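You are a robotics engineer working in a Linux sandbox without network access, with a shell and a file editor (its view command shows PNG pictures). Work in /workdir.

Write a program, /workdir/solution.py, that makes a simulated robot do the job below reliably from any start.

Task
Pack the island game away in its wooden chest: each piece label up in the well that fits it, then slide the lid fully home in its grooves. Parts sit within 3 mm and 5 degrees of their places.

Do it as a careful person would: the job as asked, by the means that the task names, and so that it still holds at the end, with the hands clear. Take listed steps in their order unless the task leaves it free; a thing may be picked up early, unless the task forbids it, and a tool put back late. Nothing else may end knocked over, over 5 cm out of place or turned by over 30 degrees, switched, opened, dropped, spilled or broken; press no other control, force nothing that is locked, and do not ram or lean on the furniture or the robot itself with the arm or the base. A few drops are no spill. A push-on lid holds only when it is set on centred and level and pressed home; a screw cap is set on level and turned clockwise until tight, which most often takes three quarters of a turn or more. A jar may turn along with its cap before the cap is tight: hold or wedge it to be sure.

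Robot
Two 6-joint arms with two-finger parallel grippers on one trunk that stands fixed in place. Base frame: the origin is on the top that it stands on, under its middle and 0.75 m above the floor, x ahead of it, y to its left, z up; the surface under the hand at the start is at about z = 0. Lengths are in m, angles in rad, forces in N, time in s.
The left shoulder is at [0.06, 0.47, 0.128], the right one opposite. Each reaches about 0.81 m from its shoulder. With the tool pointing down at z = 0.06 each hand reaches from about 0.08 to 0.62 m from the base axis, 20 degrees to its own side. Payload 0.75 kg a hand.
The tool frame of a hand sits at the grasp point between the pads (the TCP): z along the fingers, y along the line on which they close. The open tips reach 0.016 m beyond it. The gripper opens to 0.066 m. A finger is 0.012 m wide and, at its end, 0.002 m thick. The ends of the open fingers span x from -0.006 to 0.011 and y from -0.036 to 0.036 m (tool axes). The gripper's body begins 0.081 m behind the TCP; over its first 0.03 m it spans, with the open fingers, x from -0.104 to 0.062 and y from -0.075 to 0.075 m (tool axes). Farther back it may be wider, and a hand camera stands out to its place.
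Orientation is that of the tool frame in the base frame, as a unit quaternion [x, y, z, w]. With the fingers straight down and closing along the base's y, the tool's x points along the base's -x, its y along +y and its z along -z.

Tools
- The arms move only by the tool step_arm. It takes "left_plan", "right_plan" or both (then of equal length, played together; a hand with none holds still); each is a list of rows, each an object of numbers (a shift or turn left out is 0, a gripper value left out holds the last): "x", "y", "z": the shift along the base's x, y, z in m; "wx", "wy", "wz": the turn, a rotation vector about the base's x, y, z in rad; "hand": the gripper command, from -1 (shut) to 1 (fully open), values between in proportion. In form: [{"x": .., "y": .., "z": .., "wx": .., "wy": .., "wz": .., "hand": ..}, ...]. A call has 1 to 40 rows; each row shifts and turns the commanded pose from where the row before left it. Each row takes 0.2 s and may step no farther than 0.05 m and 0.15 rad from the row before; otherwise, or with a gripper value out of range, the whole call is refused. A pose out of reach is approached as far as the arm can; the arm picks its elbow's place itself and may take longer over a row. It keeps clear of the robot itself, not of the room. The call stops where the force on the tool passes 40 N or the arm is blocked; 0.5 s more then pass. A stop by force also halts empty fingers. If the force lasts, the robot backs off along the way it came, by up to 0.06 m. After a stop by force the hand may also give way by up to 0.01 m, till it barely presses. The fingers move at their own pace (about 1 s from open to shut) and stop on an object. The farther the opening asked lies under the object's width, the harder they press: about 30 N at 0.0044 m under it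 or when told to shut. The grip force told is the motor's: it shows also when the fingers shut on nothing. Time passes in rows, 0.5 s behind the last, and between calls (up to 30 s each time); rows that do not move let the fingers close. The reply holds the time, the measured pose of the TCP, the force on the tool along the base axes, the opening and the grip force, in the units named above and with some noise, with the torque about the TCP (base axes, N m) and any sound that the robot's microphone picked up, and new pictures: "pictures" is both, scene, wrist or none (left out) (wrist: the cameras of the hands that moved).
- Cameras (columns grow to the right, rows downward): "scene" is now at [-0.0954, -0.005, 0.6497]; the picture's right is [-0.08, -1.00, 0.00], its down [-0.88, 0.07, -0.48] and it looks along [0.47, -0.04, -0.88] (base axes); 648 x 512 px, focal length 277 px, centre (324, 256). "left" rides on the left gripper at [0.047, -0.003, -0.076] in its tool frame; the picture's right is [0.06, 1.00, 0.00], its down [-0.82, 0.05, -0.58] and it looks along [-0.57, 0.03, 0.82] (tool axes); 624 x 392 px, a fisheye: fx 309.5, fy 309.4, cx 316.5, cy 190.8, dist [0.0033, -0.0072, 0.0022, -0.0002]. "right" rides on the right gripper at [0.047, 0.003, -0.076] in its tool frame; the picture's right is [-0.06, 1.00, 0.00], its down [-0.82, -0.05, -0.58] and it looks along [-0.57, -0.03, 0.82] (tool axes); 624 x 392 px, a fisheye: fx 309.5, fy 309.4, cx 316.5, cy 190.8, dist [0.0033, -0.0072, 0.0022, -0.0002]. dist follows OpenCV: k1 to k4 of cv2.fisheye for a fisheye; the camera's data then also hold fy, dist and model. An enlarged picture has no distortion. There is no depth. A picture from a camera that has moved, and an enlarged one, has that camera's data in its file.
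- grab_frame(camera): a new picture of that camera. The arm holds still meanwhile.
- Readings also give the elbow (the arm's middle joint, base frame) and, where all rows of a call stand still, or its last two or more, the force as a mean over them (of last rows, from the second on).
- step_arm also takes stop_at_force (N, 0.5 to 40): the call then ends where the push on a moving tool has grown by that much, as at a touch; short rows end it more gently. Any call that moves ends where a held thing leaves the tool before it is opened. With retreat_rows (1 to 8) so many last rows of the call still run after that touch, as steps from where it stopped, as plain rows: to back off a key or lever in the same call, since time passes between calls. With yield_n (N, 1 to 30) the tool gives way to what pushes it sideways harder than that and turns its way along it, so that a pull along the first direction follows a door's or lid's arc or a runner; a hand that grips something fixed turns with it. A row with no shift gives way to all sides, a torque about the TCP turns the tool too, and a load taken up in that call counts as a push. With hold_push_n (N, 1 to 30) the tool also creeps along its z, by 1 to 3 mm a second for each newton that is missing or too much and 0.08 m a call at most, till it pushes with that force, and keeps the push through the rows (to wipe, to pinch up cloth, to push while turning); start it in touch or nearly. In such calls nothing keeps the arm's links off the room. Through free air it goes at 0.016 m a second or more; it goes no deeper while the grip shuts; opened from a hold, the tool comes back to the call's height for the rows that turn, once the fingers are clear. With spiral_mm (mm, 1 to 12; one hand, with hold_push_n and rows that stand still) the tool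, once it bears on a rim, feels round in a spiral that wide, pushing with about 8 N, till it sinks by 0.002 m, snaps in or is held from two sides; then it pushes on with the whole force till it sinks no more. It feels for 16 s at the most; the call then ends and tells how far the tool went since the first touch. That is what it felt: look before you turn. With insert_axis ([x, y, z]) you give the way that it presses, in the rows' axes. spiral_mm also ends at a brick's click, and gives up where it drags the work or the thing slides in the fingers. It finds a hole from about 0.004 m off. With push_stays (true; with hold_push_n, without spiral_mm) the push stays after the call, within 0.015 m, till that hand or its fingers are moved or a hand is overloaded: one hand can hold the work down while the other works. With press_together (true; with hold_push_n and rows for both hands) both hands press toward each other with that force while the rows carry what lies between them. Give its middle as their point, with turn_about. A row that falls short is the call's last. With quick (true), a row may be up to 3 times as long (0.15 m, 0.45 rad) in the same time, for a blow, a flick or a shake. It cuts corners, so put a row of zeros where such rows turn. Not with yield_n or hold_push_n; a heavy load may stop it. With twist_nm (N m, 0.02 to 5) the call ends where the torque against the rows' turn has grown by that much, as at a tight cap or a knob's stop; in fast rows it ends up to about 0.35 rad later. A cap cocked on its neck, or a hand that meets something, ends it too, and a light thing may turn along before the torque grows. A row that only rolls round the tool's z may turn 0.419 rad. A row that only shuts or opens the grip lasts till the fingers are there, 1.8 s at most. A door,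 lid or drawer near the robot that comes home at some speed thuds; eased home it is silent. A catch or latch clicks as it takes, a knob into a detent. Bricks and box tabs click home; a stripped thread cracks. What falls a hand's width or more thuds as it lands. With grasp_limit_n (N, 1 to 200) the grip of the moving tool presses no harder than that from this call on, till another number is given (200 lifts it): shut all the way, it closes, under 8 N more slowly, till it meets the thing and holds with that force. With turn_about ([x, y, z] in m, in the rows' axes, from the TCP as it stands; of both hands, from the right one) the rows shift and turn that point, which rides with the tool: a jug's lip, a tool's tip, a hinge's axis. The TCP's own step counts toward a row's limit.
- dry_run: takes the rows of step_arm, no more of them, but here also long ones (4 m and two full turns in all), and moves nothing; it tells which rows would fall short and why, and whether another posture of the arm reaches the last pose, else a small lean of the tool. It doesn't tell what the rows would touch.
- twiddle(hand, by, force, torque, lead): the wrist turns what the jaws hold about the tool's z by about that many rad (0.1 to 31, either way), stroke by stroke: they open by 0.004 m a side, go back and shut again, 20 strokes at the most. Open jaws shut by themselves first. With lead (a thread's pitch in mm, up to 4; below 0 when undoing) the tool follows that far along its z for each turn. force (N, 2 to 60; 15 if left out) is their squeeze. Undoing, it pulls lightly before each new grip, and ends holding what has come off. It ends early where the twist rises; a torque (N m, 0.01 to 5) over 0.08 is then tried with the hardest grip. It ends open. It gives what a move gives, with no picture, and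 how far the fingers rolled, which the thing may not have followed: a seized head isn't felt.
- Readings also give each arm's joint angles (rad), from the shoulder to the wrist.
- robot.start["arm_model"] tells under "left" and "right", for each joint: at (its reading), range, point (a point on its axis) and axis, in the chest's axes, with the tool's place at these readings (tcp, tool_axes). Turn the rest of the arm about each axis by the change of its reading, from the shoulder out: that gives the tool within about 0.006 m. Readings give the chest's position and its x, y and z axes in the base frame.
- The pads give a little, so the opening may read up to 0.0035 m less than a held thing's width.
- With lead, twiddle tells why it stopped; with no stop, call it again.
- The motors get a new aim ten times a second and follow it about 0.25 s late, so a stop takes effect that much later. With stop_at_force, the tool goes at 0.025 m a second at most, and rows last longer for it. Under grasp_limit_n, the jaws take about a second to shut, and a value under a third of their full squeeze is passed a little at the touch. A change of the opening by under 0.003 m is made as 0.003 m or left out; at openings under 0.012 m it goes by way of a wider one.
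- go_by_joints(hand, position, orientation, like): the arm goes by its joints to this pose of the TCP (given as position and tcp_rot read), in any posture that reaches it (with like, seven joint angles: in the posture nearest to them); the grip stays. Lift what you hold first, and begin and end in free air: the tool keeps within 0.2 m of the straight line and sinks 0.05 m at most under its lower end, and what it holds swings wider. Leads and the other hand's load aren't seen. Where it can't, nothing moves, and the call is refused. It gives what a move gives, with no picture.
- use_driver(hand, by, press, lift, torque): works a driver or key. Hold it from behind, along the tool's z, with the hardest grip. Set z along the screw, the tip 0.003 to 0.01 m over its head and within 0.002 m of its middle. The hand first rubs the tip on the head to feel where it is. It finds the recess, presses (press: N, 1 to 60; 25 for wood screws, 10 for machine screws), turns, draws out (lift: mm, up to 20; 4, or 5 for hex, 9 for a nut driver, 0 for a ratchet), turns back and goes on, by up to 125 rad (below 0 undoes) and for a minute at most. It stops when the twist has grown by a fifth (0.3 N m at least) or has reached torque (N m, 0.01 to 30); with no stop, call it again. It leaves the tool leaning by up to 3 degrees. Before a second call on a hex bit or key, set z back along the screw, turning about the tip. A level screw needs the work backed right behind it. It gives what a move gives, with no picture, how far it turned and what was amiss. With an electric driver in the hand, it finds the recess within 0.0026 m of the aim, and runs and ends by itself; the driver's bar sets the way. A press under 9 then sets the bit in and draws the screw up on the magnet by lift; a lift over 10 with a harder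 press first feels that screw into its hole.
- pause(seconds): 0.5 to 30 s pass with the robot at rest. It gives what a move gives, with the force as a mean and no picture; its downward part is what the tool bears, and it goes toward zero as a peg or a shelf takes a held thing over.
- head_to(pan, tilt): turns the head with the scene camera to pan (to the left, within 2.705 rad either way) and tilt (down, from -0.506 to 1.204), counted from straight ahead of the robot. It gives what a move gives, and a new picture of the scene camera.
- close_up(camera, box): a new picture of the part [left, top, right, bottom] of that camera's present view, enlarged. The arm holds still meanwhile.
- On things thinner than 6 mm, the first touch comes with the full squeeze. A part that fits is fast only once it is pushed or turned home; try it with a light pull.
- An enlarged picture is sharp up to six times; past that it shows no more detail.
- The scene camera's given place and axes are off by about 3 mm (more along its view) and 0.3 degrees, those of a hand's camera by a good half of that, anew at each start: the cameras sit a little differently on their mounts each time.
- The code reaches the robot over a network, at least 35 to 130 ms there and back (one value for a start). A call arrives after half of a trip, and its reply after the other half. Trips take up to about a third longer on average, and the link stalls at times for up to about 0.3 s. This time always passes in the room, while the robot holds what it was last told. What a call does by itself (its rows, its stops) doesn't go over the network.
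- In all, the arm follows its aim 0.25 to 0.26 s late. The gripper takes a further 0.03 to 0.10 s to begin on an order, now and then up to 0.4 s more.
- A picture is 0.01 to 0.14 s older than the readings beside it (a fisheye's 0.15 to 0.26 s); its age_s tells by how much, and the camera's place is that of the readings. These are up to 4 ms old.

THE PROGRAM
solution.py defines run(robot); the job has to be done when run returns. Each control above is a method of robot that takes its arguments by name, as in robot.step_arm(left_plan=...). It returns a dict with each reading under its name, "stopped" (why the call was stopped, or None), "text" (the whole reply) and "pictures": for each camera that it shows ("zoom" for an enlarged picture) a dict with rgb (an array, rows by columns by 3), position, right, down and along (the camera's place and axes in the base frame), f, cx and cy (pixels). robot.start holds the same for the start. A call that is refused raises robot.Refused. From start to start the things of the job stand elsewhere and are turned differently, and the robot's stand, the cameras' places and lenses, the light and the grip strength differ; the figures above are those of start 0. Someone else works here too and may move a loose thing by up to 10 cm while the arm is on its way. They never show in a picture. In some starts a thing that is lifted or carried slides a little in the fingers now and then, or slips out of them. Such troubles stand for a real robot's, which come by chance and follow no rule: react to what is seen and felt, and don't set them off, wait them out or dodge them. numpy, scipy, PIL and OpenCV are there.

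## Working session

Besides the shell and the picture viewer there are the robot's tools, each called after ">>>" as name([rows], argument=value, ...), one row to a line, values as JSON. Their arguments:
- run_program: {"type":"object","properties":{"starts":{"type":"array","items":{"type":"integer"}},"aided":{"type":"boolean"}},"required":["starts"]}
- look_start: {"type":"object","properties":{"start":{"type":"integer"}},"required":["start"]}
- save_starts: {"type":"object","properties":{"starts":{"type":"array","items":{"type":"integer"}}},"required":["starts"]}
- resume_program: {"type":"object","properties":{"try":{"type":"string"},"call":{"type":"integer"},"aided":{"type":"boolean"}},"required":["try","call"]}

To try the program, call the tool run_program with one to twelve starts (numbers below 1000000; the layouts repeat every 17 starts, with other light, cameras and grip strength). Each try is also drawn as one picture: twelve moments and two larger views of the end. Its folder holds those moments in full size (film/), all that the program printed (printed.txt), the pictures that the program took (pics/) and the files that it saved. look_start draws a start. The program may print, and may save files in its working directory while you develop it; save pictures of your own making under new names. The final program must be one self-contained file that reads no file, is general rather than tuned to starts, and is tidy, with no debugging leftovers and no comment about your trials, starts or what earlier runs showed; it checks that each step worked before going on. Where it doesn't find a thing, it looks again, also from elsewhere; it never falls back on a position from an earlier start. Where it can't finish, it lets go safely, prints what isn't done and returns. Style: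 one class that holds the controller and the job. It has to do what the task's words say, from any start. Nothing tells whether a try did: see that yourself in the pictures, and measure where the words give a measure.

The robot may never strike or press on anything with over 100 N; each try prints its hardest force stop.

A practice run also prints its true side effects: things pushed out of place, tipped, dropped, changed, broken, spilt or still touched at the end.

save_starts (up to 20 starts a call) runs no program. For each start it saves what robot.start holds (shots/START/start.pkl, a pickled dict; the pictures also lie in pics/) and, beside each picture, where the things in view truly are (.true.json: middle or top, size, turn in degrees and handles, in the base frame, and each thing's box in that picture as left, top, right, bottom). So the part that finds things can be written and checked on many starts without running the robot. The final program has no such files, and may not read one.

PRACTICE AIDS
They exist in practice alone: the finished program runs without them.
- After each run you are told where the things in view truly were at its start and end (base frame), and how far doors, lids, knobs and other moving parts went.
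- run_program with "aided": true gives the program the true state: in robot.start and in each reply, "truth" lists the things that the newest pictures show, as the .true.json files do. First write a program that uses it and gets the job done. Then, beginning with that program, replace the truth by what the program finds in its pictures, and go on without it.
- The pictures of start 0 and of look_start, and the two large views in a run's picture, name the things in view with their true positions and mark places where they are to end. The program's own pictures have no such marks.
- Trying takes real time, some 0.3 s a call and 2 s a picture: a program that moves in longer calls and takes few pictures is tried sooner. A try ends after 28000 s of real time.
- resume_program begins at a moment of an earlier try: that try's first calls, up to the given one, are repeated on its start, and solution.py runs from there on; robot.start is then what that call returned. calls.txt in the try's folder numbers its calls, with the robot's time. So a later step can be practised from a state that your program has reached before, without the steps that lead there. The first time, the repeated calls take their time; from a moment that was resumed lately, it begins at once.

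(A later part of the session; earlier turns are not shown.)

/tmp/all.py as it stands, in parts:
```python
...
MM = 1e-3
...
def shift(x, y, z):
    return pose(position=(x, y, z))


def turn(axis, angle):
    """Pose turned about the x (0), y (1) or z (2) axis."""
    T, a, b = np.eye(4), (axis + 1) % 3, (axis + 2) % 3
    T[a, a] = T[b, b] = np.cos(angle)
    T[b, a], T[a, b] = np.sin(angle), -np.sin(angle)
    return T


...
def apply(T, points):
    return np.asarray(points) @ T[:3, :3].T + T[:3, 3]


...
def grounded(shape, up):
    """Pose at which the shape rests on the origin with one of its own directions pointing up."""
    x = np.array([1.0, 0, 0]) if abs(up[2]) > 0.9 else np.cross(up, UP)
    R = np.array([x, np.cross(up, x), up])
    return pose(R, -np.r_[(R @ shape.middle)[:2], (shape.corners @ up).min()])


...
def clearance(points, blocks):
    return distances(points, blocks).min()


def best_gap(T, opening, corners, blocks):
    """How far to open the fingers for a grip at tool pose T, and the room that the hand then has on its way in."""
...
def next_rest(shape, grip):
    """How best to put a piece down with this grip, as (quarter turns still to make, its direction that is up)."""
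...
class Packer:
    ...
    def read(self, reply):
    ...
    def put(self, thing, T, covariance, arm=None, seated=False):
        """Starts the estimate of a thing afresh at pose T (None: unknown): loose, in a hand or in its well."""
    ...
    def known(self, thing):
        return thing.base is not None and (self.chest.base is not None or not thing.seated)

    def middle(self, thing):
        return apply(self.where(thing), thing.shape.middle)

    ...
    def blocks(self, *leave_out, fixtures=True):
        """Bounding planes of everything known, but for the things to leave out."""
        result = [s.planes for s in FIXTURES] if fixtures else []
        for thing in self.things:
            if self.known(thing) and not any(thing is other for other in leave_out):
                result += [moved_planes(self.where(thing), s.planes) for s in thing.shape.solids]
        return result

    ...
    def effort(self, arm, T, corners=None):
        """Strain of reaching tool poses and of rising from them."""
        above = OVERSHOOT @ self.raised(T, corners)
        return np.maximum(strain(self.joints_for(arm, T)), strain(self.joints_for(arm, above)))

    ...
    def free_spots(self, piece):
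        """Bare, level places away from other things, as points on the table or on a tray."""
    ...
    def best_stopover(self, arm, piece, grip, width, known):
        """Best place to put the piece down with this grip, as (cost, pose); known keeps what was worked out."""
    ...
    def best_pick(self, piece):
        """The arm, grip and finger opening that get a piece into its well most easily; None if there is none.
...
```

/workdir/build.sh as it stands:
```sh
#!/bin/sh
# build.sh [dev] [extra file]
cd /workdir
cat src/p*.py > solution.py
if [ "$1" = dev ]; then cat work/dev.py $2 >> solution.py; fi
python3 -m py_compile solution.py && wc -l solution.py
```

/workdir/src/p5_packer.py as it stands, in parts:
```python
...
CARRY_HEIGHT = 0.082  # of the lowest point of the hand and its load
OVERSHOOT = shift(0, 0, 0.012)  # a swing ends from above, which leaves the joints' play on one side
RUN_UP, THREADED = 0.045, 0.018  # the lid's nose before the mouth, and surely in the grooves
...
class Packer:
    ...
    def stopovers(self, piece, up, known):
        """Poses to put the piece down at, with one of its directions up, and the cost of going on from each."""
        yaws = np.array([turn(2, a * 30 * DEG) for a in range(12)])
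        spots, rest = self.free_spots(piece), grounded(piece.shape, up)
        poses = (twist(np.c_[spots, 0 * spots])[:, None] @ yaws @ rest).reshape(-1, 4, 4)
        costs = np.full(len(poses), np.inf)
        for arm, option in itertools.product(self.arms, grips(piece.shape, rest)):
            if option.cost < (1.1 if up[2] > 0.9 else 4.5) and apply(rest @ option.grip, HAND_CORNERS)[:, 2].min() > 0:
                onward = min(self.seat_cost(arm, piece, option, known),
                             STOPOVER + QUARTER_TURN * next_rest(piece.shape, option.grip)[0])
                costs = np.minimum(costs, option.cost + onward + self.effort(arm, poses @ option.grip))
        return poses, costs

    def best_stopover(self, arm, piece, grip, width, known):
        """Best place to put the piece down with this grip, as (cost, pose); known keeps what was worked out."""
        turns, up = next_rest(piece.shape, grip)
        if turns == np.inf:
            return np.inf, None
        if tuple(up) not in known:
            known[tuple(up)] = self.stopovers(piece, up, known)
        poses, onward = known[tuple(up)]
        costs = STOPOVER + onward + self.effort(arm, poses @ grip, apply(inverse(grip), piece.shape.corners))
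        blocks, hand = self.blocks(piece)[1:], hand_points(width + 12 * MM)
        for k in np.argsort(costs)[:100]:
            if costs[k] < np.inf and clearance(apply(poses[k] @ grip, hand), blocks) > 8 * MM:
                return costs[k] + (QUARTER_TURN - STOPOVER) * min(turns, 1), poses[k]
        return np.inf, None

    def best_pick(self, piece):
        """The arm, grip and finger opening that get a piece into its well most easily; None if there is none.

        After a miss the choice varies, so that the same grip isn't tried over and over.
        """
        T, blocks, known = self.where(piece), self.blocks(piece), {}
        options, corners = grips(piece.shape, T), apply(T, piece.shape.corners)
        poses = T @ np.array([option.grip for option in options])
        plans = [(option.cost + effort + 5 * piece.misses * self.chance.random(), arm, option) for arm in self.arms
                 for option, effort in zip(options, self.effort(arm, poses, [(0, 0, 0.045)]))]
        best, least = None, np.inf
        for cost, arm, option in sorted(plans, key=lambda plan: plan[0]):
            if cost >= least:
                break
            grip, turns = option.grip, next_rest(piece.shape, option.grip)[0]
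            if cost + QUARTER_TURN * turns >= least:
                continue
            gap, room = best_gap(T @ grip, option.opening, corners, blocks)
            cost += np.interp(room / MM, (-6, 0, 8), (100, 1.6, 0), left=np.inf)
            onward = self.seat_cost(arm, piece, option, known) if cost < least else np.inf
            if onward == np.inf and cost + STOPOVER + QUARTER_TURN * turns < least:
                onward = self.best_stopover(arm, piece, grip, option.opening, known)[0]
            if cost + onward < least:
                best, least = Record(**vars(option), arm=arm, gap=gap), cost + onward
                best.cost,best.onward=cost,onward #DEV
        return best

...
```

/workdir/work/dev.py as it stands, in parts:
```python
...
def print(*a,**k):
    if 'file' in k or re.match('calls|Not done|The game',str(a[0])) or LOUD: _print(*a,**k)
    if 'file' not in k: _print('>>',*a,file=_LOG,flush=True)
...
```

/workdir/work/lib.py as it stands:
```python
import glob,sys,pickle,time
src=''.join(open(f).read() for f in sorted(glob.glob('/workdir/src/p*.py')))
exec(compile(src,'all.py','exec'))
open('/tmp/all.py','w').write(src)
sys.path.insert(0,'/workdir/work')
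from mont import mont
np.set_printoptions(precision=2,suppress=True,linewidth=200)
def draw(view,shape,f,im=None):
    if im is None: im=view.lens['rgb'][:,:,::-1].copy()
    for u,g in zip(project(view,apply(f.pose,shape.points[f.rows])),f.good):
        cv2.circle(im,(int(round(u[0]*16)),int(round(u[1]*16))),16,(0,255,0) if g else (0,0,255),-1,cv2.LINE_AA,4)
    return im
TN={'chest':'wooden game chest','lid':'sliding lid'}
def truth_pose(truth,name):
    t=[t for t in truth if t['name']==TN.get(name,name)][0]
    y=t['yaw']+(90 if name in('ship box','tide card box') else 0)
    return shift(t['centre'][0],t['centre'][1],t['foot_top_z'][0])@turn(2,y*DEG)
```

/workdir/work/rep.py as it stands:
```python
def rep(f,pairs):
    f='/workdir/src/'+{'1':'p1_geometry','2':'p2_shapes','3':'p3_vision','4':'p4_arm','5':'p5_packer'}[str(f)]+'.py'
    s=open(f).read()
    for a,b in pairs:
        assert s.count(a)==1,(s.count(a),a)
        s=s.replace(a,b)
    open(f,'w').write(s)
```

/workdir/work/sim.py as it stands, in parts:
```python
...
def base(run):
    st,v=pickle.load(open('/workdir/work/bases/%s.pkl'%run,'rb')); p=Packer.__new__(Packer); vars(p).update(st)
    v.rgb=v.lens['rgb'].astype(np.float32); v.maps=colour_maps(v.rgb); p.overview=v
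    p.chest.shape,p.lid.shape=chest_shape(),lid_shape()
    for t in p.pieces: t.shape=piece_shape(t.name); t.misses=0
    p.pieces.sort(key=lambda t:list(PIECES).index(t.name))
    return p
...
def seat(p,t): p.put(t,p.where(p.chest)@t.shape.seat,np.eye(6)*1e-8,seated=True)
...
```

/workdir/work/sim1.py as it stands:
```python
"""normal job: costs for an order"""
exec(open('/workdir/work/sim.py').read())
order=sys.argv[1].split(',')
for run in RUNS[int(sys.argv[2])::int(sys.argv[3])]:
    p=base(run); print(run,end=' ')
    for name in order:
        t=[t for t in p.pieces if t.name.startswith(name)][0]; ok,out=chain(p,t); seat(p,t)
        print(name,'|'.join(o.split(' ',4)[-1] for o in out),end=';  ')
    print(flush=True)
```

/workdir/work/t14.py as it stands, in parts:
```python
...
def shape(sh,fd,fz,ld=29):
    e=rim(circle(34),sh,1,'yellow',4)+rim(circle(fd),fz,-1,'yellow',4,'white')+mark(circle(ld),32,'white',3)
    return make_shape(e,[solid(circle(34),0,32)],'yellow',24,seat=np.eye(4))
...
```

```bash
cd /workdir && cat src/p1_geometry.py src/p4_arm.py && cat work/sim.py work/sim4.py
```

```text
"""Packs the island game into its chest and slides the lid home."""
import functools
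import itertools
from types import SimpleNamespace as Record

import cv2
import numpy as np
from scipy.linalg import block_diag
from scipy.spatial import ConvexHull
from scipy.spatial.transform import Rotation

MM = 1e-3
DEG = np.pi / 180
UP = np.array([0.0, 0.0, 1.0])


# ---------------------------------------------------------------- poses

def pose(rotation=np.eye(3), position=(0, 0, 0)):
    T = np.eye(4)
    T[:3, :3], T[:3, 3] = rotation, position
    return T


def shift(x, y, z):
    return pose(position=(x, y, z))


def turn(axis, angle):
    """Pose turned about the x (0), y (1) or z (2) axis."""
    T, a, b = np.eye(4), (axis + 1) % 3, (axis + 2) % 3
    T[a, a] = T[b, b] = np.cos(angle)
    T[b, a], T[a, b] = np.sin(angle), -np.sin(angle)
    return T


def inverse(T):
    return pose(T[:3, :3].T, -T[:3, :3].T @ T[:3, 3])


def apply(T, points):
    return np.asarray(points) @ T[:3, :3].T + T[:3, 3]


def twist(v):
    """Pose (or stack of poses) from a shift followed by a rotation vector."""
    v = np.asarray(v, float)
    T = np.zeros(v.shape[:-1] + (4, 4))
    T[..., :3, :3] = Rotation.from_rotvec(v[..., 3:]).as_matrix()
    T[..., :3, 3], T[..., 3, 3] = v[..., :3], 1
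    return T


def untwist(T):
    return np.r_[T[:3, 3], Rotation.from_matrix(T[:3, :3]).as_rotvec()]


def difference(target, start):
    """Shift and rotation vector, in base axes, that lead from one pose to another."""
    return np.r_[target[:3, 3] - start[:3, 3],
                 Rotation.from_matrix(target[:3, :3] @ start[:3, :3].T).as_rotvec()]


def unit(v):
    return v / (np.linalg.norm(v, axis=-1, keepdims=True) + 1e-12)


def angle_between(a, b):
    return np.arccos(np.clip(a @ b, -1, 1))


def lattice(low, high, spacing):
    axes = [np.linspace(a, b, int((b - a) / spacing) + 2) for a, b in zip(low, high)]
    return np.array(list(itertools.product(*axes)))


def doubt(T, sideways, height, tilt, yaw, pivot=None):
    """Covariance, in the frame of pose T, of an upset given in mm and degrees along the base's axes."""
    arm = np.zeros(3) if pivot is None else T[:3, 3] - pivot
    A = block_diag(T[:3, :3].T, T[:3, :3].T)
    A[:3, 3:] = T[:3, :3].T @ np.cross(np.eye(3), arm).T
    return A @ np.diag(np.r_[np.array([sideways, sideways, height]) * MM, np.array([tilt, tilt, yaw]) * DEG] ** 2) @ A.T


# ---------------------------------------------------------------- the arms

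SHOULDERS = {"left": np.array([0.06, 0.47, 0.128]), "right": np.array([0.06, -0.47, 0.128])}
UPPER_ARM, FOREARM, HAND = np.array([0.05955, 0, 0.3]), 0.3, 0.1998
STRAIGHT = np.arctan2(UPPER_ARM[0], UPPER_ARM[2])
PLAY = np.array([3, 15, 8, 3, 4, 4]) * 1e-3  # how far friction keeps each joint behind its command
DOWN = turn(1, np.pi)
HAND_CAMERA = shift(0.047, 0, -0.076)
FULL_GAP, FINGER_TIP = 0.066, 0.016

# Cross-sections of a finger in mm: z, x from, x to, y from, y to (y counts from the pad).
FINGER = [(16, -2, 9, 0, 2), (-20, -11, 16, 3, 17), (-44, -19, 24, 5, 26), (-56, -23, 34, 6, 28),
          (-81, -23, 34, 6, 28)]
# Blocks of the gripper's body in mm: x from, x to, y from, y to, z from, z to.
BODY = [(-35, 35, -75, 75, -100, -81), (35, 65, -15, 15, -100, -72), (-120, -35, -27, 27, -160, -100),
        (-35, 35, -40, 40, -220, -100)]
# The table, the camera's mast and the arms' bases.
FIXTURES = [solid(rectangle(3000, 3000), -100, 0), solid(rectangle(150, 60) - (45, 0), 0, 700),
            solid(circle(115), 0, 30)]
FIXTURES += [solid(circle(diameter) + shoulder[:2] / MM, 0, height)
             for shoulder in SHOULDERS.values() for diameter, height in ((200, 20), (150, 170))]


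def links(side, q):
    """Poses of the shoulder, the elbow, the wrist and the tool."""
    shoulder = shift(*SHOULDERS[side]) @ turn(2, q[0]) @ turn(1, q[1])
    elbow = shoulder @ shift(*UPPER_ARM) @ turn(1, q[2])
    wrist = elbow @ shift(0, 0, FOREARM) @ turn(2, q[3]) @ turn(1, q[4]) @ turn(2, q[5])
    return shoulder, elbow, wrist, wrist @ shift(0, 0, HAND)


def tool_pose(side, q):
    return links(side, q)[-1]


def solve_joints(side, T):
    """Joint angles, elbow up, for a tool pose or a stack of them; out of reach the arm is straight."""
    R = T[..., :3, :3]
    x, y, z = np.moveaxis(T[..., :3, 3] - HAND * R[..., 2] - SHOULDERS[side], -1, 0)
    upper, radius, swing = np.linalg.norm(UPPER_ARM), np.hypot(x, y), np.arctan2(y, x)
    bend = np.arccos(np.clip((radius ** 2 + z ** 2 - upper ** 2 - FOREARM ** 2) / (2 * upper * FOREARM), -1, 1))
    rise = np.arctan2(radius, z) - np.arctan2(FOREARM * np.sin(bend), upper + FOREARM * np.cos(bend))
    pitch = rise + bend
    ahead = np.stack([np.cos(swing) * np.sin(pitch), np.sin(swing) * np.sin(pitch), np.cos(pitch)], -1)
    across = np.stack([-np.sin(swing), np.cos(swing), 0 * swing], -1)
    M = np.stack([np.cross(across, ahead), across, ahead], -2) @ R
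    sign = np.where(M[..., 0, 2] < 0, -1, 1)
    return np.stack([swing, rise - STRAIGHT, bend + STRAIGHT,
                     np.arctan2(sign * M[..., 1, 2], sign * M[..., 0, 2]),
                     sign * np.arccos(np.clip(M[..., 2, 2], -1, 1)),
                     np.arctan2(sign * M[..., 2, 1], -sign * M[..., 2, 0])], -1)


def strain(q):
    """Cost of a posture: it grows toward the joints' limits and is infinite beyond them."""
    swing, rise, bend, roll, pitch, spin = np.moveaxis(q, -1, 0)
    bend = bend - STRAIGHT
    allowed = ((bend > 0.35) & (bend < 2.75) & (abs(swing) < 2.4) & (rise > -1.2) & (rise < 1.17)
               & (abs(roll) < 1.3) & (pitch > 0.2) & (pitch < 2.1) & (abs(spin) < 2.8))
    cost = 4 * np.maximum(0.7 - bend, 0) ** 2 + 0.05 * spin ** 2 + 2 * np.maximum(abs(spin) - 2.3, 0) ** 2
    return np.where(allowed, cost + 4 * np.maximum(0.5 - pitch, 0) ** 2, np.inf)


def finger_parts(gap):
    """Points along the edges of the convex parts of both fingers, in the tool frame."""
    rings = [np.array([(x, y, z) for x in (x0, (x0 + x1) / 2, x1) for y in (y0, y1)]) * MM + (0, gap / 2, 0)
             for z, x0, x1, y0, y1 in FINGER]
    parts = [np.linspace(a, b, 12).reshape(-1, 3) for a, b in zip(rings, rings[1:])]
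    return parts + [part * (1, -1, 1) for part in parts]


BODY_PARTS = [lattice(block[::2], block[1::2], 25) * MM for block in BODY]
HAND_CORNERS = np.vstack([lattice(block[::2], block[1::2], 1000) for block in BODY + [(-2, 9, -36, 36, 16, 16)]]) * MM


@functools.lru_cache(maxsize=256)
def hand_points(gap):
    return np.vstack(finger_parts(gap) + BODY_PARTS)


def backed_off(T, corners):
    """Tool pose drawn back from a grip, steeply but not across the fingers, till their tips have left the corners."""
    way = unit(UP - T[:3, 1] * T[2, 1])
    tips = apply(T, [(x * MM, 0, FINGER_TIP) for x in FINGER[0][1:3]])
    return shift(*way * ((corners @ way).max() - (tips @ way).min() + 6 * MM)) @ T


def moved_planes(T, planes):
    normals = planes[:, :3] @ T[:3, :3].T
    return np.c_[normals, planes[:, 3] - normals @ T[:3, 3]]


def distances(points, blocks):
    """About how far each point is from the nearest of the convex blocks; below zero it is in it."""
    return np.min([(planes[:, :3] @ points.T + planes[:, 3:]).max(0) for planes in blocks], axis=0)


def clearance(points, blocks):
    return distances(points, blocks).min()


def best_gap(T, opening, corners, blocks):
    """How far to open the fingers for a grip at tool pose T, and the room that the hand then has on its way in."""
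    way = T, backed_off(T, corners)
    for spare, enough in ((16, 3), (10, 2), (6, -np.inf)):
        gap = min(opening + spare * MM, FULL_GAP)
        room = clearance(np.vstack([apply(S, hand_points(gap)) for S in way]), blocks)
        if room > enough * MM:
            return gap, room


def mask_out(view, parts, margin):
    """Marks convex parts (points in the camera's frame) as standing in front of the room."""
    for points in parts:
        points = points[points[:, 2] > 5 * MM]
        if len(points) > 2:
            hull = cv2.convexHull(np.clip(project(view, points), -4000, 4000).astype(np.int32))
            cv2.fillConvexPoly(view.clear, hull, 0)
            cv2.polylines(view.clear, [hull], True, 0, 2 * margin + 1)


"""noise-free planner simulation"""
exec(open('/workdir/work/lib.py').read())
def base(run):
    st,v=pickle.load(open('/workdir/work/bases/%s.pkl'%run,'rb')); p=Packer.__new__(Packer); vars(p).update(st)
    v.rgb=v.lens['rgb'].astype(np.float32); v.maps=colour_maps(v.rgb); p.overview=v
    p.chest.shape,p.lid.shape=chest_shape(),lid_shape()
    for t in p.pieces: t.shape=piece_shape(t.name); t.misses=0
    p.pieces.sort(key=lambda t:list(PIECES).index(t.name))
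    return p
RUNS=sorted(f.split('/')[-1][:-4] for f in glob.glob('/workdir/work/bases/*.pkl'))
def seat(p,t): p.put(t,p.where(p.chest)@t.shape.seat,np.eye(6)*1e-8,seated=True)
def chain(p,piece,limit=6):
    out=[]
    for k in range(limit):
        if p.where(piece)[2,2]<-0.5 and not piece.shape.label.any():
            p.put(piece,p.where(piece)@shift(0,0,piece.shape.size[2])@turn(0,np.pi),np.eye(6)*1e-8)
        plan=p.best_pick(piece)
        if plan is None: return False,out+['NONE']
        T=p.where(piece)@plan.grip
        s="%s w%.0f/%.0f l%.0f r%.0f %.1f+%.1f"%(plan.arm.side[0],plan.width*1e3,plan.opening*1e3,np.arcsin(np.clip(-T[2,0],-1,1))/DEG,np.arcsin(T[2,1])/DEG,plan.cost,plan.onward)
        _,st,rel=p.best_seat(plan.arm,piece,plan.grip,plan.opening)
        if st is not None: return True,out+[s+' seat%.0f'%(rel*1e3)]
        _,spot=p.best_stopover(plan.arm,piece,plan.grip,plan.opening,{})
        if spot is None: return False,out+[s,'NOSPOT']
        out.append(s+' ->(%.0f,%.0f)'%tuple(apply(spot,piece.shape.middle)[:2]*1e3)); p.put(piece,spot,np.eye(6)*1e-8)
    return False,out+['LOOP']
"""lying on the table anywhere"""
exec(open('/workdir/work/sim.py').read())
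rng=np.random.default_rng(int(sys.argv[1])); res={}; t00=time.time()
while time.time()-t00<int(sys.argv[2]):
    run=RUNS[rng.integers(len(RUNS))]; p=base(run); k=rng.integers(7); piece=p.pieces[k]
    for t in p.pieces[:k]: seat(p,t)
    up=[UP,-UP,np.array([1.,0,0]),np.array([0,1.,0]),np.array([-1.,0,0]),np.array([0,-1.,0])][rng.integers(6)]
    for _ in range(100):
        T=shift(rng.uniform(0.06,0.62),rng.uniform(-0.47,0.47),0)@turn(2,rng.uniform(0,6.3))@grounded(piece.shape,up)
        if clearance(apply(T,piece.shape.corners),p.blocks(piece)[1:])>0.001 and clearance(apply(T,piece.shape.middle[None]),p.blocks(piece)[1:])>0.01: break
    p.put(piece,T,np.eye(6)*1e-8); t0=time.time(); ok,out=chain(p,piece,6); res.setdefault((ok,len(out)),0); res[ok,len(out)]+=1
    if not ok or len(out)>3 or time.time()-t0>20: print(run,piece.name[:4],(p.middle(piece)*0+apply(T,piece.shape.middle)*1e3).round(),up,'axis',T[:3,2].round(1),' | '.join(out),'%.0fs'%(time.time()-t0),flush=True)
print(res)
```

```bash
cd /workdir && cat > /tmp/e1.py <<'EOF'
exec(open('/workdir/work/rep.py').read())
rep(5,[('''        """Poses to put the piece down at, with one of its directions up, and the cost of going on from each."""''',
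'''        """Poses to put the piece down at with one of its directions up; the next grip at each, and its cost."""'''),
('''        costs = np.full(len(poses), np.inf)
''','''        next_grips, costs = poses.copy(), np.full(len(poses), np.inf)
'''),
('''                costs = np.minimum(costs, option.cost + onward + self.effort(arm, poses @ option.grip))
        return poses, costs
''','''                cost = option.cost + onward + self.effort(arm, poses @ option.grip)
                next_grips[cost < costs], costs = option.grip, np.minimum(cost, costs)
        return poses, next_grips, costs
'''),
('''        poses, onward = known[tuple(up)]
''','''        poses, next_grips, onward = known[tuple(up)]
'''),
('''        for k in np.argsort(costs)[:100]:
            if costs[k] < np.inf and clearance(apply(poses[k] @ grip, hand), blocks) > 8 * MM:
''','''        for k in np.argsort(costs)[:200]:
            if costs[k] < np.inf and all(clearance(apply(poses[k] @ hold, hand), blocks) > 8 * MM
                                         for hold in (grip, next_grips[k])):
'''),
])
EOF
python3 /tmp/e1.py && ./build.sh dev && export OMP_NUM_THREADS=1 && (timeout 500 python3 work/sim4.py 1 400 > /tmp/s4a.txt 2>&1 & timeout 500 python3 work/sim4.py 2 400 > /tmp/s4b.txt 2>&1; wait; cat /tmp/s4a.txt /tmp/s4b.txt)
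```

```text
1658 solution.py
017_start109 sand [239. 182.  12.] [-1.  0.  0.] axis [-0.2  1.   0. ] l w24/24 l-0 r0 0.2+28.0 ->(396,255) | l w24/24 l-0 r0 0.2+28.0 ->(396,255) | l w24/24 l-0 r0 0.2+28.0 ->(396,255) | l w24/24 l-0 r0 0.2+28.0 ->(396,255) | l w24/24 l-0 r0 0.2+28.0 ->(396,255) | l w24/24 l-0 r0 0.2+28.0 ->(396,255) | LOOP 9s
017_start109 map  [279. 199.  22.] [ 0. -1.  0.] axis [-1. -0.  0.] NONE 1s
{(True, 2): 131, (True, 3): 79, (True, 1): 31, (False, 7): 1, (False, 1): 1}
018_start1 map  [493. 470.  22.] [0. 1. 0.] axis [ 0.1 -1.   0. ] l w40/40 l-0 r0 0.4+47.2 ->(100,109) | r w40/40 l40 r0 2.2+28.2 ->(125,-303) | r w44/44 l-40 r0 3.2+6.8 ->(273,255) | l w44/44 l-0 r0 0.5+1.2 seat0 1s
{(True, 1): 51, (True, 3): 94, (True, 2): 131, (True, 4): 1}
```

```bash
cd /workdir && cat > /tmp/d1.py <<'EOF'
exec(open('/workdir/work/sim.py').read())
p=base('017_start109'); piece=p.pieces[1]; seat(p,p.pieces[0])
a=np.arctan2(1,-0.2)
T=shift(0.239,0.182,0)@grounded(piece.shape,np.array([-1.,0,0]))
b=np.arctan2(T[1,2],T[0,2]); T=shift(0.239,0.182,0)@turn(2,a-b)@grounded(piece.shape,np.array([-1.,0,0]))
p.put(piece,T,np.eye(6)*1e-8)
for t in p.things: print(t.name,(p.middle(t)*1e3).round())
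plan=p.best_pick(piece); known={}
c,spot=p.best_stopover(plan.arm,piece,plan.grip,plan.opening,known)
print(c,(apply(spot,piece.shape.middle)*1e3).round())
poses,ng,on=[v for k,v in known.items() if len(k)==3 and isinstance(v,tuple)][0]
k=np.argmin(abs(poses-spot).sum((1,2))); G=ng[k]; print('next',on[k],(spot@G).round(2))
print('spots',(p.free_spots(piece)*1e3).round())
p.put(piece,spot,np.eye(6)*1e-8)
print(next_rest(piece.shape,G))
for arm in p.arms:
    print(arm.side,p.effort(arm,spot@G),p.effort(arm,spot@G,[(0,0,.045)]),p.best_stopover(arm,piece,G,0.024,{})[0], best_gap(spot@G,0.024,apply(spot,piece.shape.corners),p.blocks(piece)))
EOF
python3 /tmp/d1.py 2>&1 | tail -80
```

```text
 [ 199.  182.    0.]
 [ 199.  206.    0.]
 [ 199.  352.    0.]
 [ 199.  376.    0.]
 [ 199.  400.    0.]
 [ 224.  133.    0.]
 [ 224.  158.    0.]
 [ 224.  182.    0.]
 [ 248. -400.    5.]
 [ 248. -376.    5.]
 [ 248. -327.    5.]
 [ 248. -303.    5.]
 [ 248. -279.    5.]
 [ 248. -255.    5.]
 [ 273. -400.    5.]
 [ 273.  303.    5.]
 [ 273.  327.    5.]
 [ 273.  352.    5.]
 [ 273.  376.    5.]
 [ 298.  279.    5.]
 [ 298.  303.    5.]
 [ 298.  327.    5.]
 [ 298.  376.    5.]
 [ 322.  279.    5.]
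 [ 396.  109.    0.]
 [ 396.  182.    5.]
 [ 396.  206.    5.]
 [ 396.  230.    5.]
 [ 396.  255.    5.]
 [ 421.  182.    5.]
 [ 421.  206.    5.]
 [ 421.  230.    5.]
 [ 421.  255.    5.]
 [ 421.  279.    5.]
 [ 446.  182.    5.]
 [ 446.  206.    5.]
 [ 446.  230.    5.]
 [ 446.  255.    5.]
 [ 446.  279.    5.]
 [ 471. -158.    0.]
 [ 471. -133.    0.]
 [ 471. -109.    0.]
 [ 471.  -85.    0.]
 [ 471.  -61.    0.]
 [ 471.  182.    5.]
 [ 471.  206.    5.]
 [ 471.  230.    5.]
 [ 471.  255.    5.]
 [ 471.  279.    5.]
 [ 471.  303.    5.]
 [ 495. -158.    0.]
 [ 495. -133.    0.]
 [ 495. -109.    0.]
 [ 495.  -85.    0.]
 [ 495.  -61.    0.]
 [ 495.  -36.    0.]
 [ 495.  182.    5.]
 [ 495.  206.    5.]
 [ 495.  230.    5.]
 [ 495.  255.    5.]
 [ 495.  279.    5.]
 [ 495.  303.    5.]
 [ 495.  327.    5.]
 [ 520. -230.    0.]
 [ 520. -206.    0.]
 [ 520. -182.    0.]
 [ 520. -158.    0.]
 [ 520. -133.    0.]
 [ 520. -109.    0.]
 [ 520.  -85.    0.]
 [ 520.  -61.    0.]
 [ 520.  -36.    0.]
 [ 520.  -12.    0.]
 [ 520.  109.    0.]
 [ 520.  206.    5.]
 [ 520.  230.    5.]
 [ 520.  255.    5.]]
(np.float64(0.0), array([-0., -0., -1.]))
left 7.45178316120649e-05 inf 10.299512738307339 (0.04, np.float64(0.007663886633109164))
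right inf inf 10.29721639997423 (0.04, np.float64(0.007663886633109164))
```

```bash
cd /workdir && cat > /tmp/e1.py <<'EOF'
exec(open('/workdir/work/rep.py').read())
rep(5,[('''self.effort(arm, poses @ option.grip)
                next''','''self.effort(arm, poses @ option.grip, LOAD_TIP)
                next'''),
('''self.effort(arm, poses, [(0, 0, 0.045)]))]''','''self.effort(arm, poses, LOAD_TIP))]'''),
('''OVERSHOOT = shift(''','''LOAD_TIP = [(0, 0, 0.045)]  # about how far a piece stands out from the hand
OVERSHOOT = shift('''),
])
EOF
python3 /tmp/e1.py && ./build.sh dev && export OMP_NUM_THREADS=1 && (timeout 500 python3 work/sim4.py 1 300 > /tmp/s4a.txt 2>&1 & (timeout 500 python3 work/sim1.py ship,sand,tide,map,pawn,coin,dice 0 2 | tail -30 > /tmp/s4b.txt 2>&1); wait; cat /tmp/s4a.txt /tmp/s4b.txt | cut -c1-260)
```

```text
1659 solution.py
017_start109 map  [279. 199.  22.] [ 0. -1.  0.] axis [-1. -0.  0.] NONE 1s
{(True, 2): 106, (True, 3): 66, (True, 1): 23, (False, 1): 1}
017_start102 ship 0.4+1.9 seat6;  sand 0.3+0.0 seat0;  tide 0.3+0.1 seat0;  map 2.4+7.0 ->(100,-206)|0.6+1.5 seat2;  pawn 0.5+1.0 seat2;  coin 0.3+0.0 seat0;  dice 0.5+5.6 ->(174,-12)|0.5+0.1 seat0;  
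017_start104 ship 2.7+7.4 ->(149,-36)|0.4+1.9 seat6;  sand 0.2+0.0 seat0;  tide 0.2+0.1 seat0;  map 0.5+1.6 seat0;  pawn 0.5+0.9 seat0;  coin 0.3+0.0 seat0;  dice 0.6+5.6 ->(174,12)|0.5+0.1 seat0;  
017_start107 ship 0.4+1.9 seat6;  sand 0.2+0.0 seat0;  tide 0.3+0.1 seat0;  map 0.4+1.1 seat0;  pawn 0.4+0.3 seat0;  coin 0.3+0.0 seat0;  dice 1.7+5.6 ->(471,-158)|0.5+0.1 seat0;  
017_start110 ship 0.4+1.9 seat6;  sand 0.2+0.0 seat0;  tide 0.3+0.2 seat0;  map 0.6+1.6 seat0;  pawn 0.9+1.5 seat6;  coin 0.3+0.0 seat0;  dice 0.9+5.6 ->(100,-109)|0.6+0.0 seat0;  
017_start113 ship 1.1+7.3 ->(248,158)|0.4+1.9 seat6;  sand 0.2+0.0 seat0;  tide 0.3+0.1 seat0;  map 0.5+1.2 seat0;  pawn 0.5+1.0 seat2;  coin 0.3+0.0 seat0;  dice 0.6+5.6 ->(149,85)|0.6+0.0 seat0;  
018_start126 ship 1.0+7.3 ->(471,230)|0.4+1.9 seat6;  sand 0.2+0.0 seat0;  tide 1.0+0.1 seat0;  map 0.6+1.4 seat2;  pawn 0.5+0.9 seat0;  coin 0.3+0.0 seat0;  dice 0.5+5.5 ->(174,36)|0.5+0.1 seat0;  
018_start2 ship 2.5+7.4 ->(125,-36)|0.4+1.9 seat6;  sand 0.2+0.0 seat0;  tide 0.2+0.1 seat0;  map 0.5+1.4 seat0;  pawn 0.5+0.7 seat0;  coin 0.3+0.0 seat0;  dice 0.5+5.6 ->(174,-12)|0.5+0.1 seat0;  
018_start5 ship 0.4+1.9 seat6;  sand 0.2+0.0 seat0;  tide 0.4+0.1 seat0;  map 0.4+1.1 seat0;  pawn 0.4+0.7 seat0;  coin 0.3+0.0 seat0;  dice 1.5+5.6 ->(471,-85)|0.6+0.0 seat0;  
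```

```bash
cd /workdir && cat work/dev.py build.sh work/sab1.py work/judge.py
```

```text
# ================= development wrapper =================
import pickle, time, traceback, re
LOUD=False
np.set_printoptions(precision=1,suppress=True,linewidth=200)
_TN={'chest':'wooden game chest','lid':'sliding lid'}
_LOG=open('dev.txt','w')
_print=print
def print(*a,**k):
    if 'file' in k or re.match('calls|Not done|The game',str(a[0])) or LOUD: _print(*a,**k)
    if 'file' not in k: _print('>>',*a,file=_LOG,flush=True)
class _Rec:
    def __init__(s,robot):
        s._r=robot; s.start=robot.start; s.Refused=robot.Refused; s.log=[]; s.n=0; s.truth={}; s.keep('start',{},robot.start)
    def keep(s,name,kw,r):
        q=dict(r); q['pictures']={k:{a:b for a,b in p.items() if a!='rgb'} for k,p in r.get('pictures',{}).items()}
        s.log.append((s.n,name,kw,q)); s.last=r
        for t in r.get('truth',None) or []: s.truth[t['name']]=t
        if 'left_position' in r: s.t=r['t']
    def __getattr__(s,name):
        f=getattr(s._r,name)
        def call(**kw):
            r=f(**kw); s.n+=1; s.keep(name,kw,r)
            if r.get('stopped'): print('#%d STOPPED'%s.n,r['stopped'])
            for k in r:
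                if 'sound' in k or 'heard' in k: print('#%d'%s.n,k,r[k])
            return r
        return call
class Dev(Packer):
    quiet=False
    def say(s,*a): print('#%d t%.0f'%(s.robot.n,s.robot.t),*a,file=_LOG,flush=True)
    def match(s,view,thing,slack):
        f=super().match(view,thing,slack); s.lastfit=f; return f
    def true_error(s,thing):
        t=s.robot.truth.get(_TN.get(thing.name,thing.name))
        if not t or thing.base is None: return ''
        T=s.where(thing); e=(apply(T,thing.shape.middle)-t['centre'])*1e3
        return 'vs truth %s tilt %s'%(e,t['tilt'])
    def sight(s,view,thing,slack=None):
        g=s.relative(view,thing,s.state); ok=super().sight(view,thing,slack); f=s.lastfit
        if f:
            d=difference(s.camera(view)@f.pose,s.camera(view)@g)
            s.say('  see',view.arm.side if view.arm else 'head',thing.name,'held' if thing.arm else '','OK' if ok else 'FAIL','sup %.2f con %.2f n%d surp %.0f'%(f.support,f.contrast,len(f.rows),f.surprise),'inn',d[:3]*1e3,d[3:]/DEG,s.true_error(thing))
            if not hasattr(view,'im'):
                view.im=view.lens['rgb'][:,:,::-1].copy(); view.no=s.robot.n
            for u,gd in zip(project(view,apply(f.pose,thing.shape.points[f.rows])),f.good):
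                cv2.circle(view.im,(int(round(u[0]*16)),int(round(u[1]*16))),14,(0,255,0) if gd else (0,0,255),-1,cv2.LINE_AA,4)
            if view.arm or not ok or thing.arm or thing.seated or thing is s.lid: cv2.imwrite('v%03d.jpg'%view.no,view.im,[cv2.IMWRITE_JPEG_QUALITY,90])
        else: s.say('  see',thing.name,'NOTHING')
        return ok
    def misfit(s,piece,seat):
        r=super().misfit(piece,seat); m=r[0]
        s.say('  misfit off %.2f h %.1f tilt %.1f'%(r[1]*1e3,-m[2]*1e3,np.linalg.norm(m[3:5])/DEG),'xy %.2f %.2f yaw %.2f'%(m[0]*1e3,m[1]*1e3,m[5]/DEG),'F',np.array(s.robot.last.get(piece.arm.side+'_wrist_force',[0])) if piece.arm else ''); return r
    def pick(s,thing,plan):
        s.say('PICK',thing.name,plan.arm.side,'lean %.0f'%(np.arcsin(np.clip(-(s.where(thing)@plan.grip)[2,0],-1,1))/DEG),'roll %.0f'%(np.arcsin((s.where(thing)@plan.grip)[2,1])/DEG),'w %.0f/%.0f/%.0f cost %.1f onward %.1f'%(plan.width*1e3,plan.opening*1e3,plan.gap*1e3,plan.cost,getattr(plan,'onward',0)),'q',s.joints_for(plan.arm,s.where(thing)@plan.grip))
        super().pick(thing,plan); g=s.grip_on(thing); s.say('  held gap %.1f force'%(plan.arm.gap*1e3),s.robot.last[plan.arm.side+'_gripper_force'],'grip err',untwist(inverse(plan.grip)@inverse(thing.last)@s.tool(plan.arm))*np.r_[[1e3]*3,[1/DEG]*3])
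    def insert(s,piece,seat,release):
        s.say('INSERT',piece.name,'release %.0f'%(release*1e3),'q',s.joints_for(piece.arm,s.where(s.chest)@seat@s.grip_on(piece))); super().insert(piece,seat,release)
        s.say('  DONE',piece.name,untwist(inverse(seat)@inverse(s.where(s.chest))@s.where(piece))*np.r_[[1e3]*3,[1/DEG]*3])
    def put_down(s,piece,T):
        s.say('PUT DOWN',piece.name,T[:3,3]*1e3); super().put_down(piece,T)
    def lid_line(s,tag):
        s.say('  '+tag,'e',untwist(inverse(s.where(s.chest)@MOUTH)@s.where(s.lid)@NOSE)*np.r_[[1e3]*3,[1/DEG]*3],'F',[a.force for a in s.arms])
    def nudge(s,arm,*a,**k):
        if arm.load is s.lid: s.lid_line('thread')
        return super().nudge(arm,*a,**k)
    def watch_lid(s,view):
        super().watch_lid(view)
        if not view.arm: s.lid_line('slide')
    def identify(s,views,piece,*a):
        ok=super().identify(views,piece,*a); s.say('IDENTIFY',piece.name,len(views),ok,s.true_error(piece),'est tilt %.0f'%(np.arccos(np.clip(s.where(piece)[2,2],-1,1))/DEG) if ok else ''); return ok
    def set_down(s,arm):
        s.say('SET DOWN',arm.load.name); super().set_down(arm)
    def review(s):
        s.say('REVIEW'); super().review()
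    def survey(s,things):
        s.say('SURVEY',[t.name for t in things]); super().survey(things)
def run(robot):
    r=_Rec(robot); t0=time.time(); p=Dev(r)
    try: p.work()
    except Exception: traceback.print_exc(file=__import__('sys').stdout)
    finally:
        for a in p.arms: p.say(a.side,'offsets',p.state[a.slot]/DEG,'mount',p.state[a.mount]*1e3)
        print('calls',r.n,'real %.0f s'%(time.time()-t0),'seated',sum(q.seated for q in p.pieces)); pickle.dump(r.log,open('log.pkl','wb'))
#!/bin/sh
# build.sh [dev] [extra file]
cd /workdir
cat src/p*.py > solution.py
if [ "$1" = dev ]; then cat work/dev.py $2 >> solution.py; fi
python3 -m py_compile solution.py && wc -l solution.py
class Sab(Dev):
    """drops every piece once"""
    def pick(s,thing,plan):
        T0=s.where(thing); super().pick(thing,plan)
        if thing.name in s.done or thing is s.lid: return
        rng=s.rng; arm=plan.arm; g=s.grip_on(thing)
        if s.inchest:
            if s.best_seat(arm,thing,g,arm.gap)[1] is None: return
            T=s.where(s.chest)@thing.shape.seat@shift(*rng.normal(size=2)*0.009,0.075)
            T=min((T@S for S in thing.shape.turns),key=lambda T:s.effort(arm,T@g)); s.travel(arm,T@g)
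        else:
            opts=[]
            for k in range(300):
                R=turn(2,rng.uniform(0,6.3))@turn(rng.integers(2),rng.choice([-1,1])*62*DEG)
                T=shift(*(0.5*T0[:2,3]+0.5*np.array([0.33,np.sign(T0[1,3])*0.25])+rng.normal(size=2)*0.03),0.02 if thing.shape.round else 0.04)@grounded(thing.shape,R[2,:3])
                T=shift(*T[:3,3])@turn(2,rng.uniform(0,6.3))@pose(T[:3,:3])
                e=s.effort(arm,T@g)
                if e<np.inf and clearance(apply(T@g,hand_points(0.066)),s.blocks(thing))>0.012 and clearance(apply(T,thing.shape.middle[None]),s.blocks(thing)[1:])>0.05: opts.append((e+rng.uniform(0,1),T))
            if opts:
                T=min(opts,key=lambda o:o[0])[1]; s.travel(arm,T@g); s.go(arm,T@g)
            else: s.travel(arm,T0@g)
        s.done.add(thing.name); s.send(arm,[],gap=FULL_GAP,rest=6); s.go(arm,shift(0,0,0.03)@s.tool(arm)); s.send(arm,[],gap=0)
        s.put(thing,shift(0,0,-0.03)@s.where(thing),np.eye(6)*1e-4); s.lose(thing)
        raise RuntimeError('SABOTAGE '+thing.name)
def run(robot):
    r=_Rec(robot); t0=time.time(); p=Sab(r); p.done=set(); p.rng=np.random.default_rng(int(robot.start['left_wrist_force'][0]*1e3+1e5+robot.start['right_wrist_force'][2]*10))
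    p.inchest=MODE
    try: p.work()
    except Exception: traceback.print_exc(file=__import__('sys').stdout)
    finally:
        _print('calls',r.n,'real %.0f s'%(time.time()-t0),'seated',sum(q.seated for q in p.pieces)); pickle.dump(r.log,open('log.pkl','wb'))
"""judge.py RUNPREFIX: margins and trouble lines"""
import sys,glob,re
import numpy as np
for d in sorted(glob.glob('/workdir/runs/%s_start*'%sys.argv[1])):
    last=''; steps={}; fmax={}; thread=0; slideF=0; out=[]; weak=[]
    for l in open(d+'/dev.txt'):
        m=re.search(r'(PICK|INSERT|PUT DOWN|SET DOWN|REVIEW) ?(\w*)',l)
        if m: last=m.group(0); name=m.group(2)
        if 'misfit' in l:
            steps[name]=steps.get(name,0)+1; F=re.findall(r'-?\d+\.\d*',l.split('F')[-1]); fmax[name]=max(fmax.get(name,0),float(F[2]))
        if 'thread e' in l: thread+=1
        if 'slide e' in l: depth=l.split('e [')[1].split()[0]
        if 'FAIL' in l: weak.append(' '.join(l.split()[:1]+l.split()[3:10]))
        if (l.startswith('>>') and not re.search('STOPPED|calls|is packed',l)) or re.search('IDENTIFY|DISLODGE|PUT DOWN|SET DOWN',l) and len(sys.argv)>3: out.append('   [%s] %s'%(last,re.sub('the commanded pose.*','',l.strip())[:130]))
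    print('==',d.split('/')[-1],' '.join('%s %d/%.0fN'%(k,steps[k],fmax[k]) for k in steps),'thread',thread,'depth',locals().get('depth'))
    if out: print('\n'.join(out))
    if weak and len(sys.argv)>2: print('   weak:',weak[:8])
```

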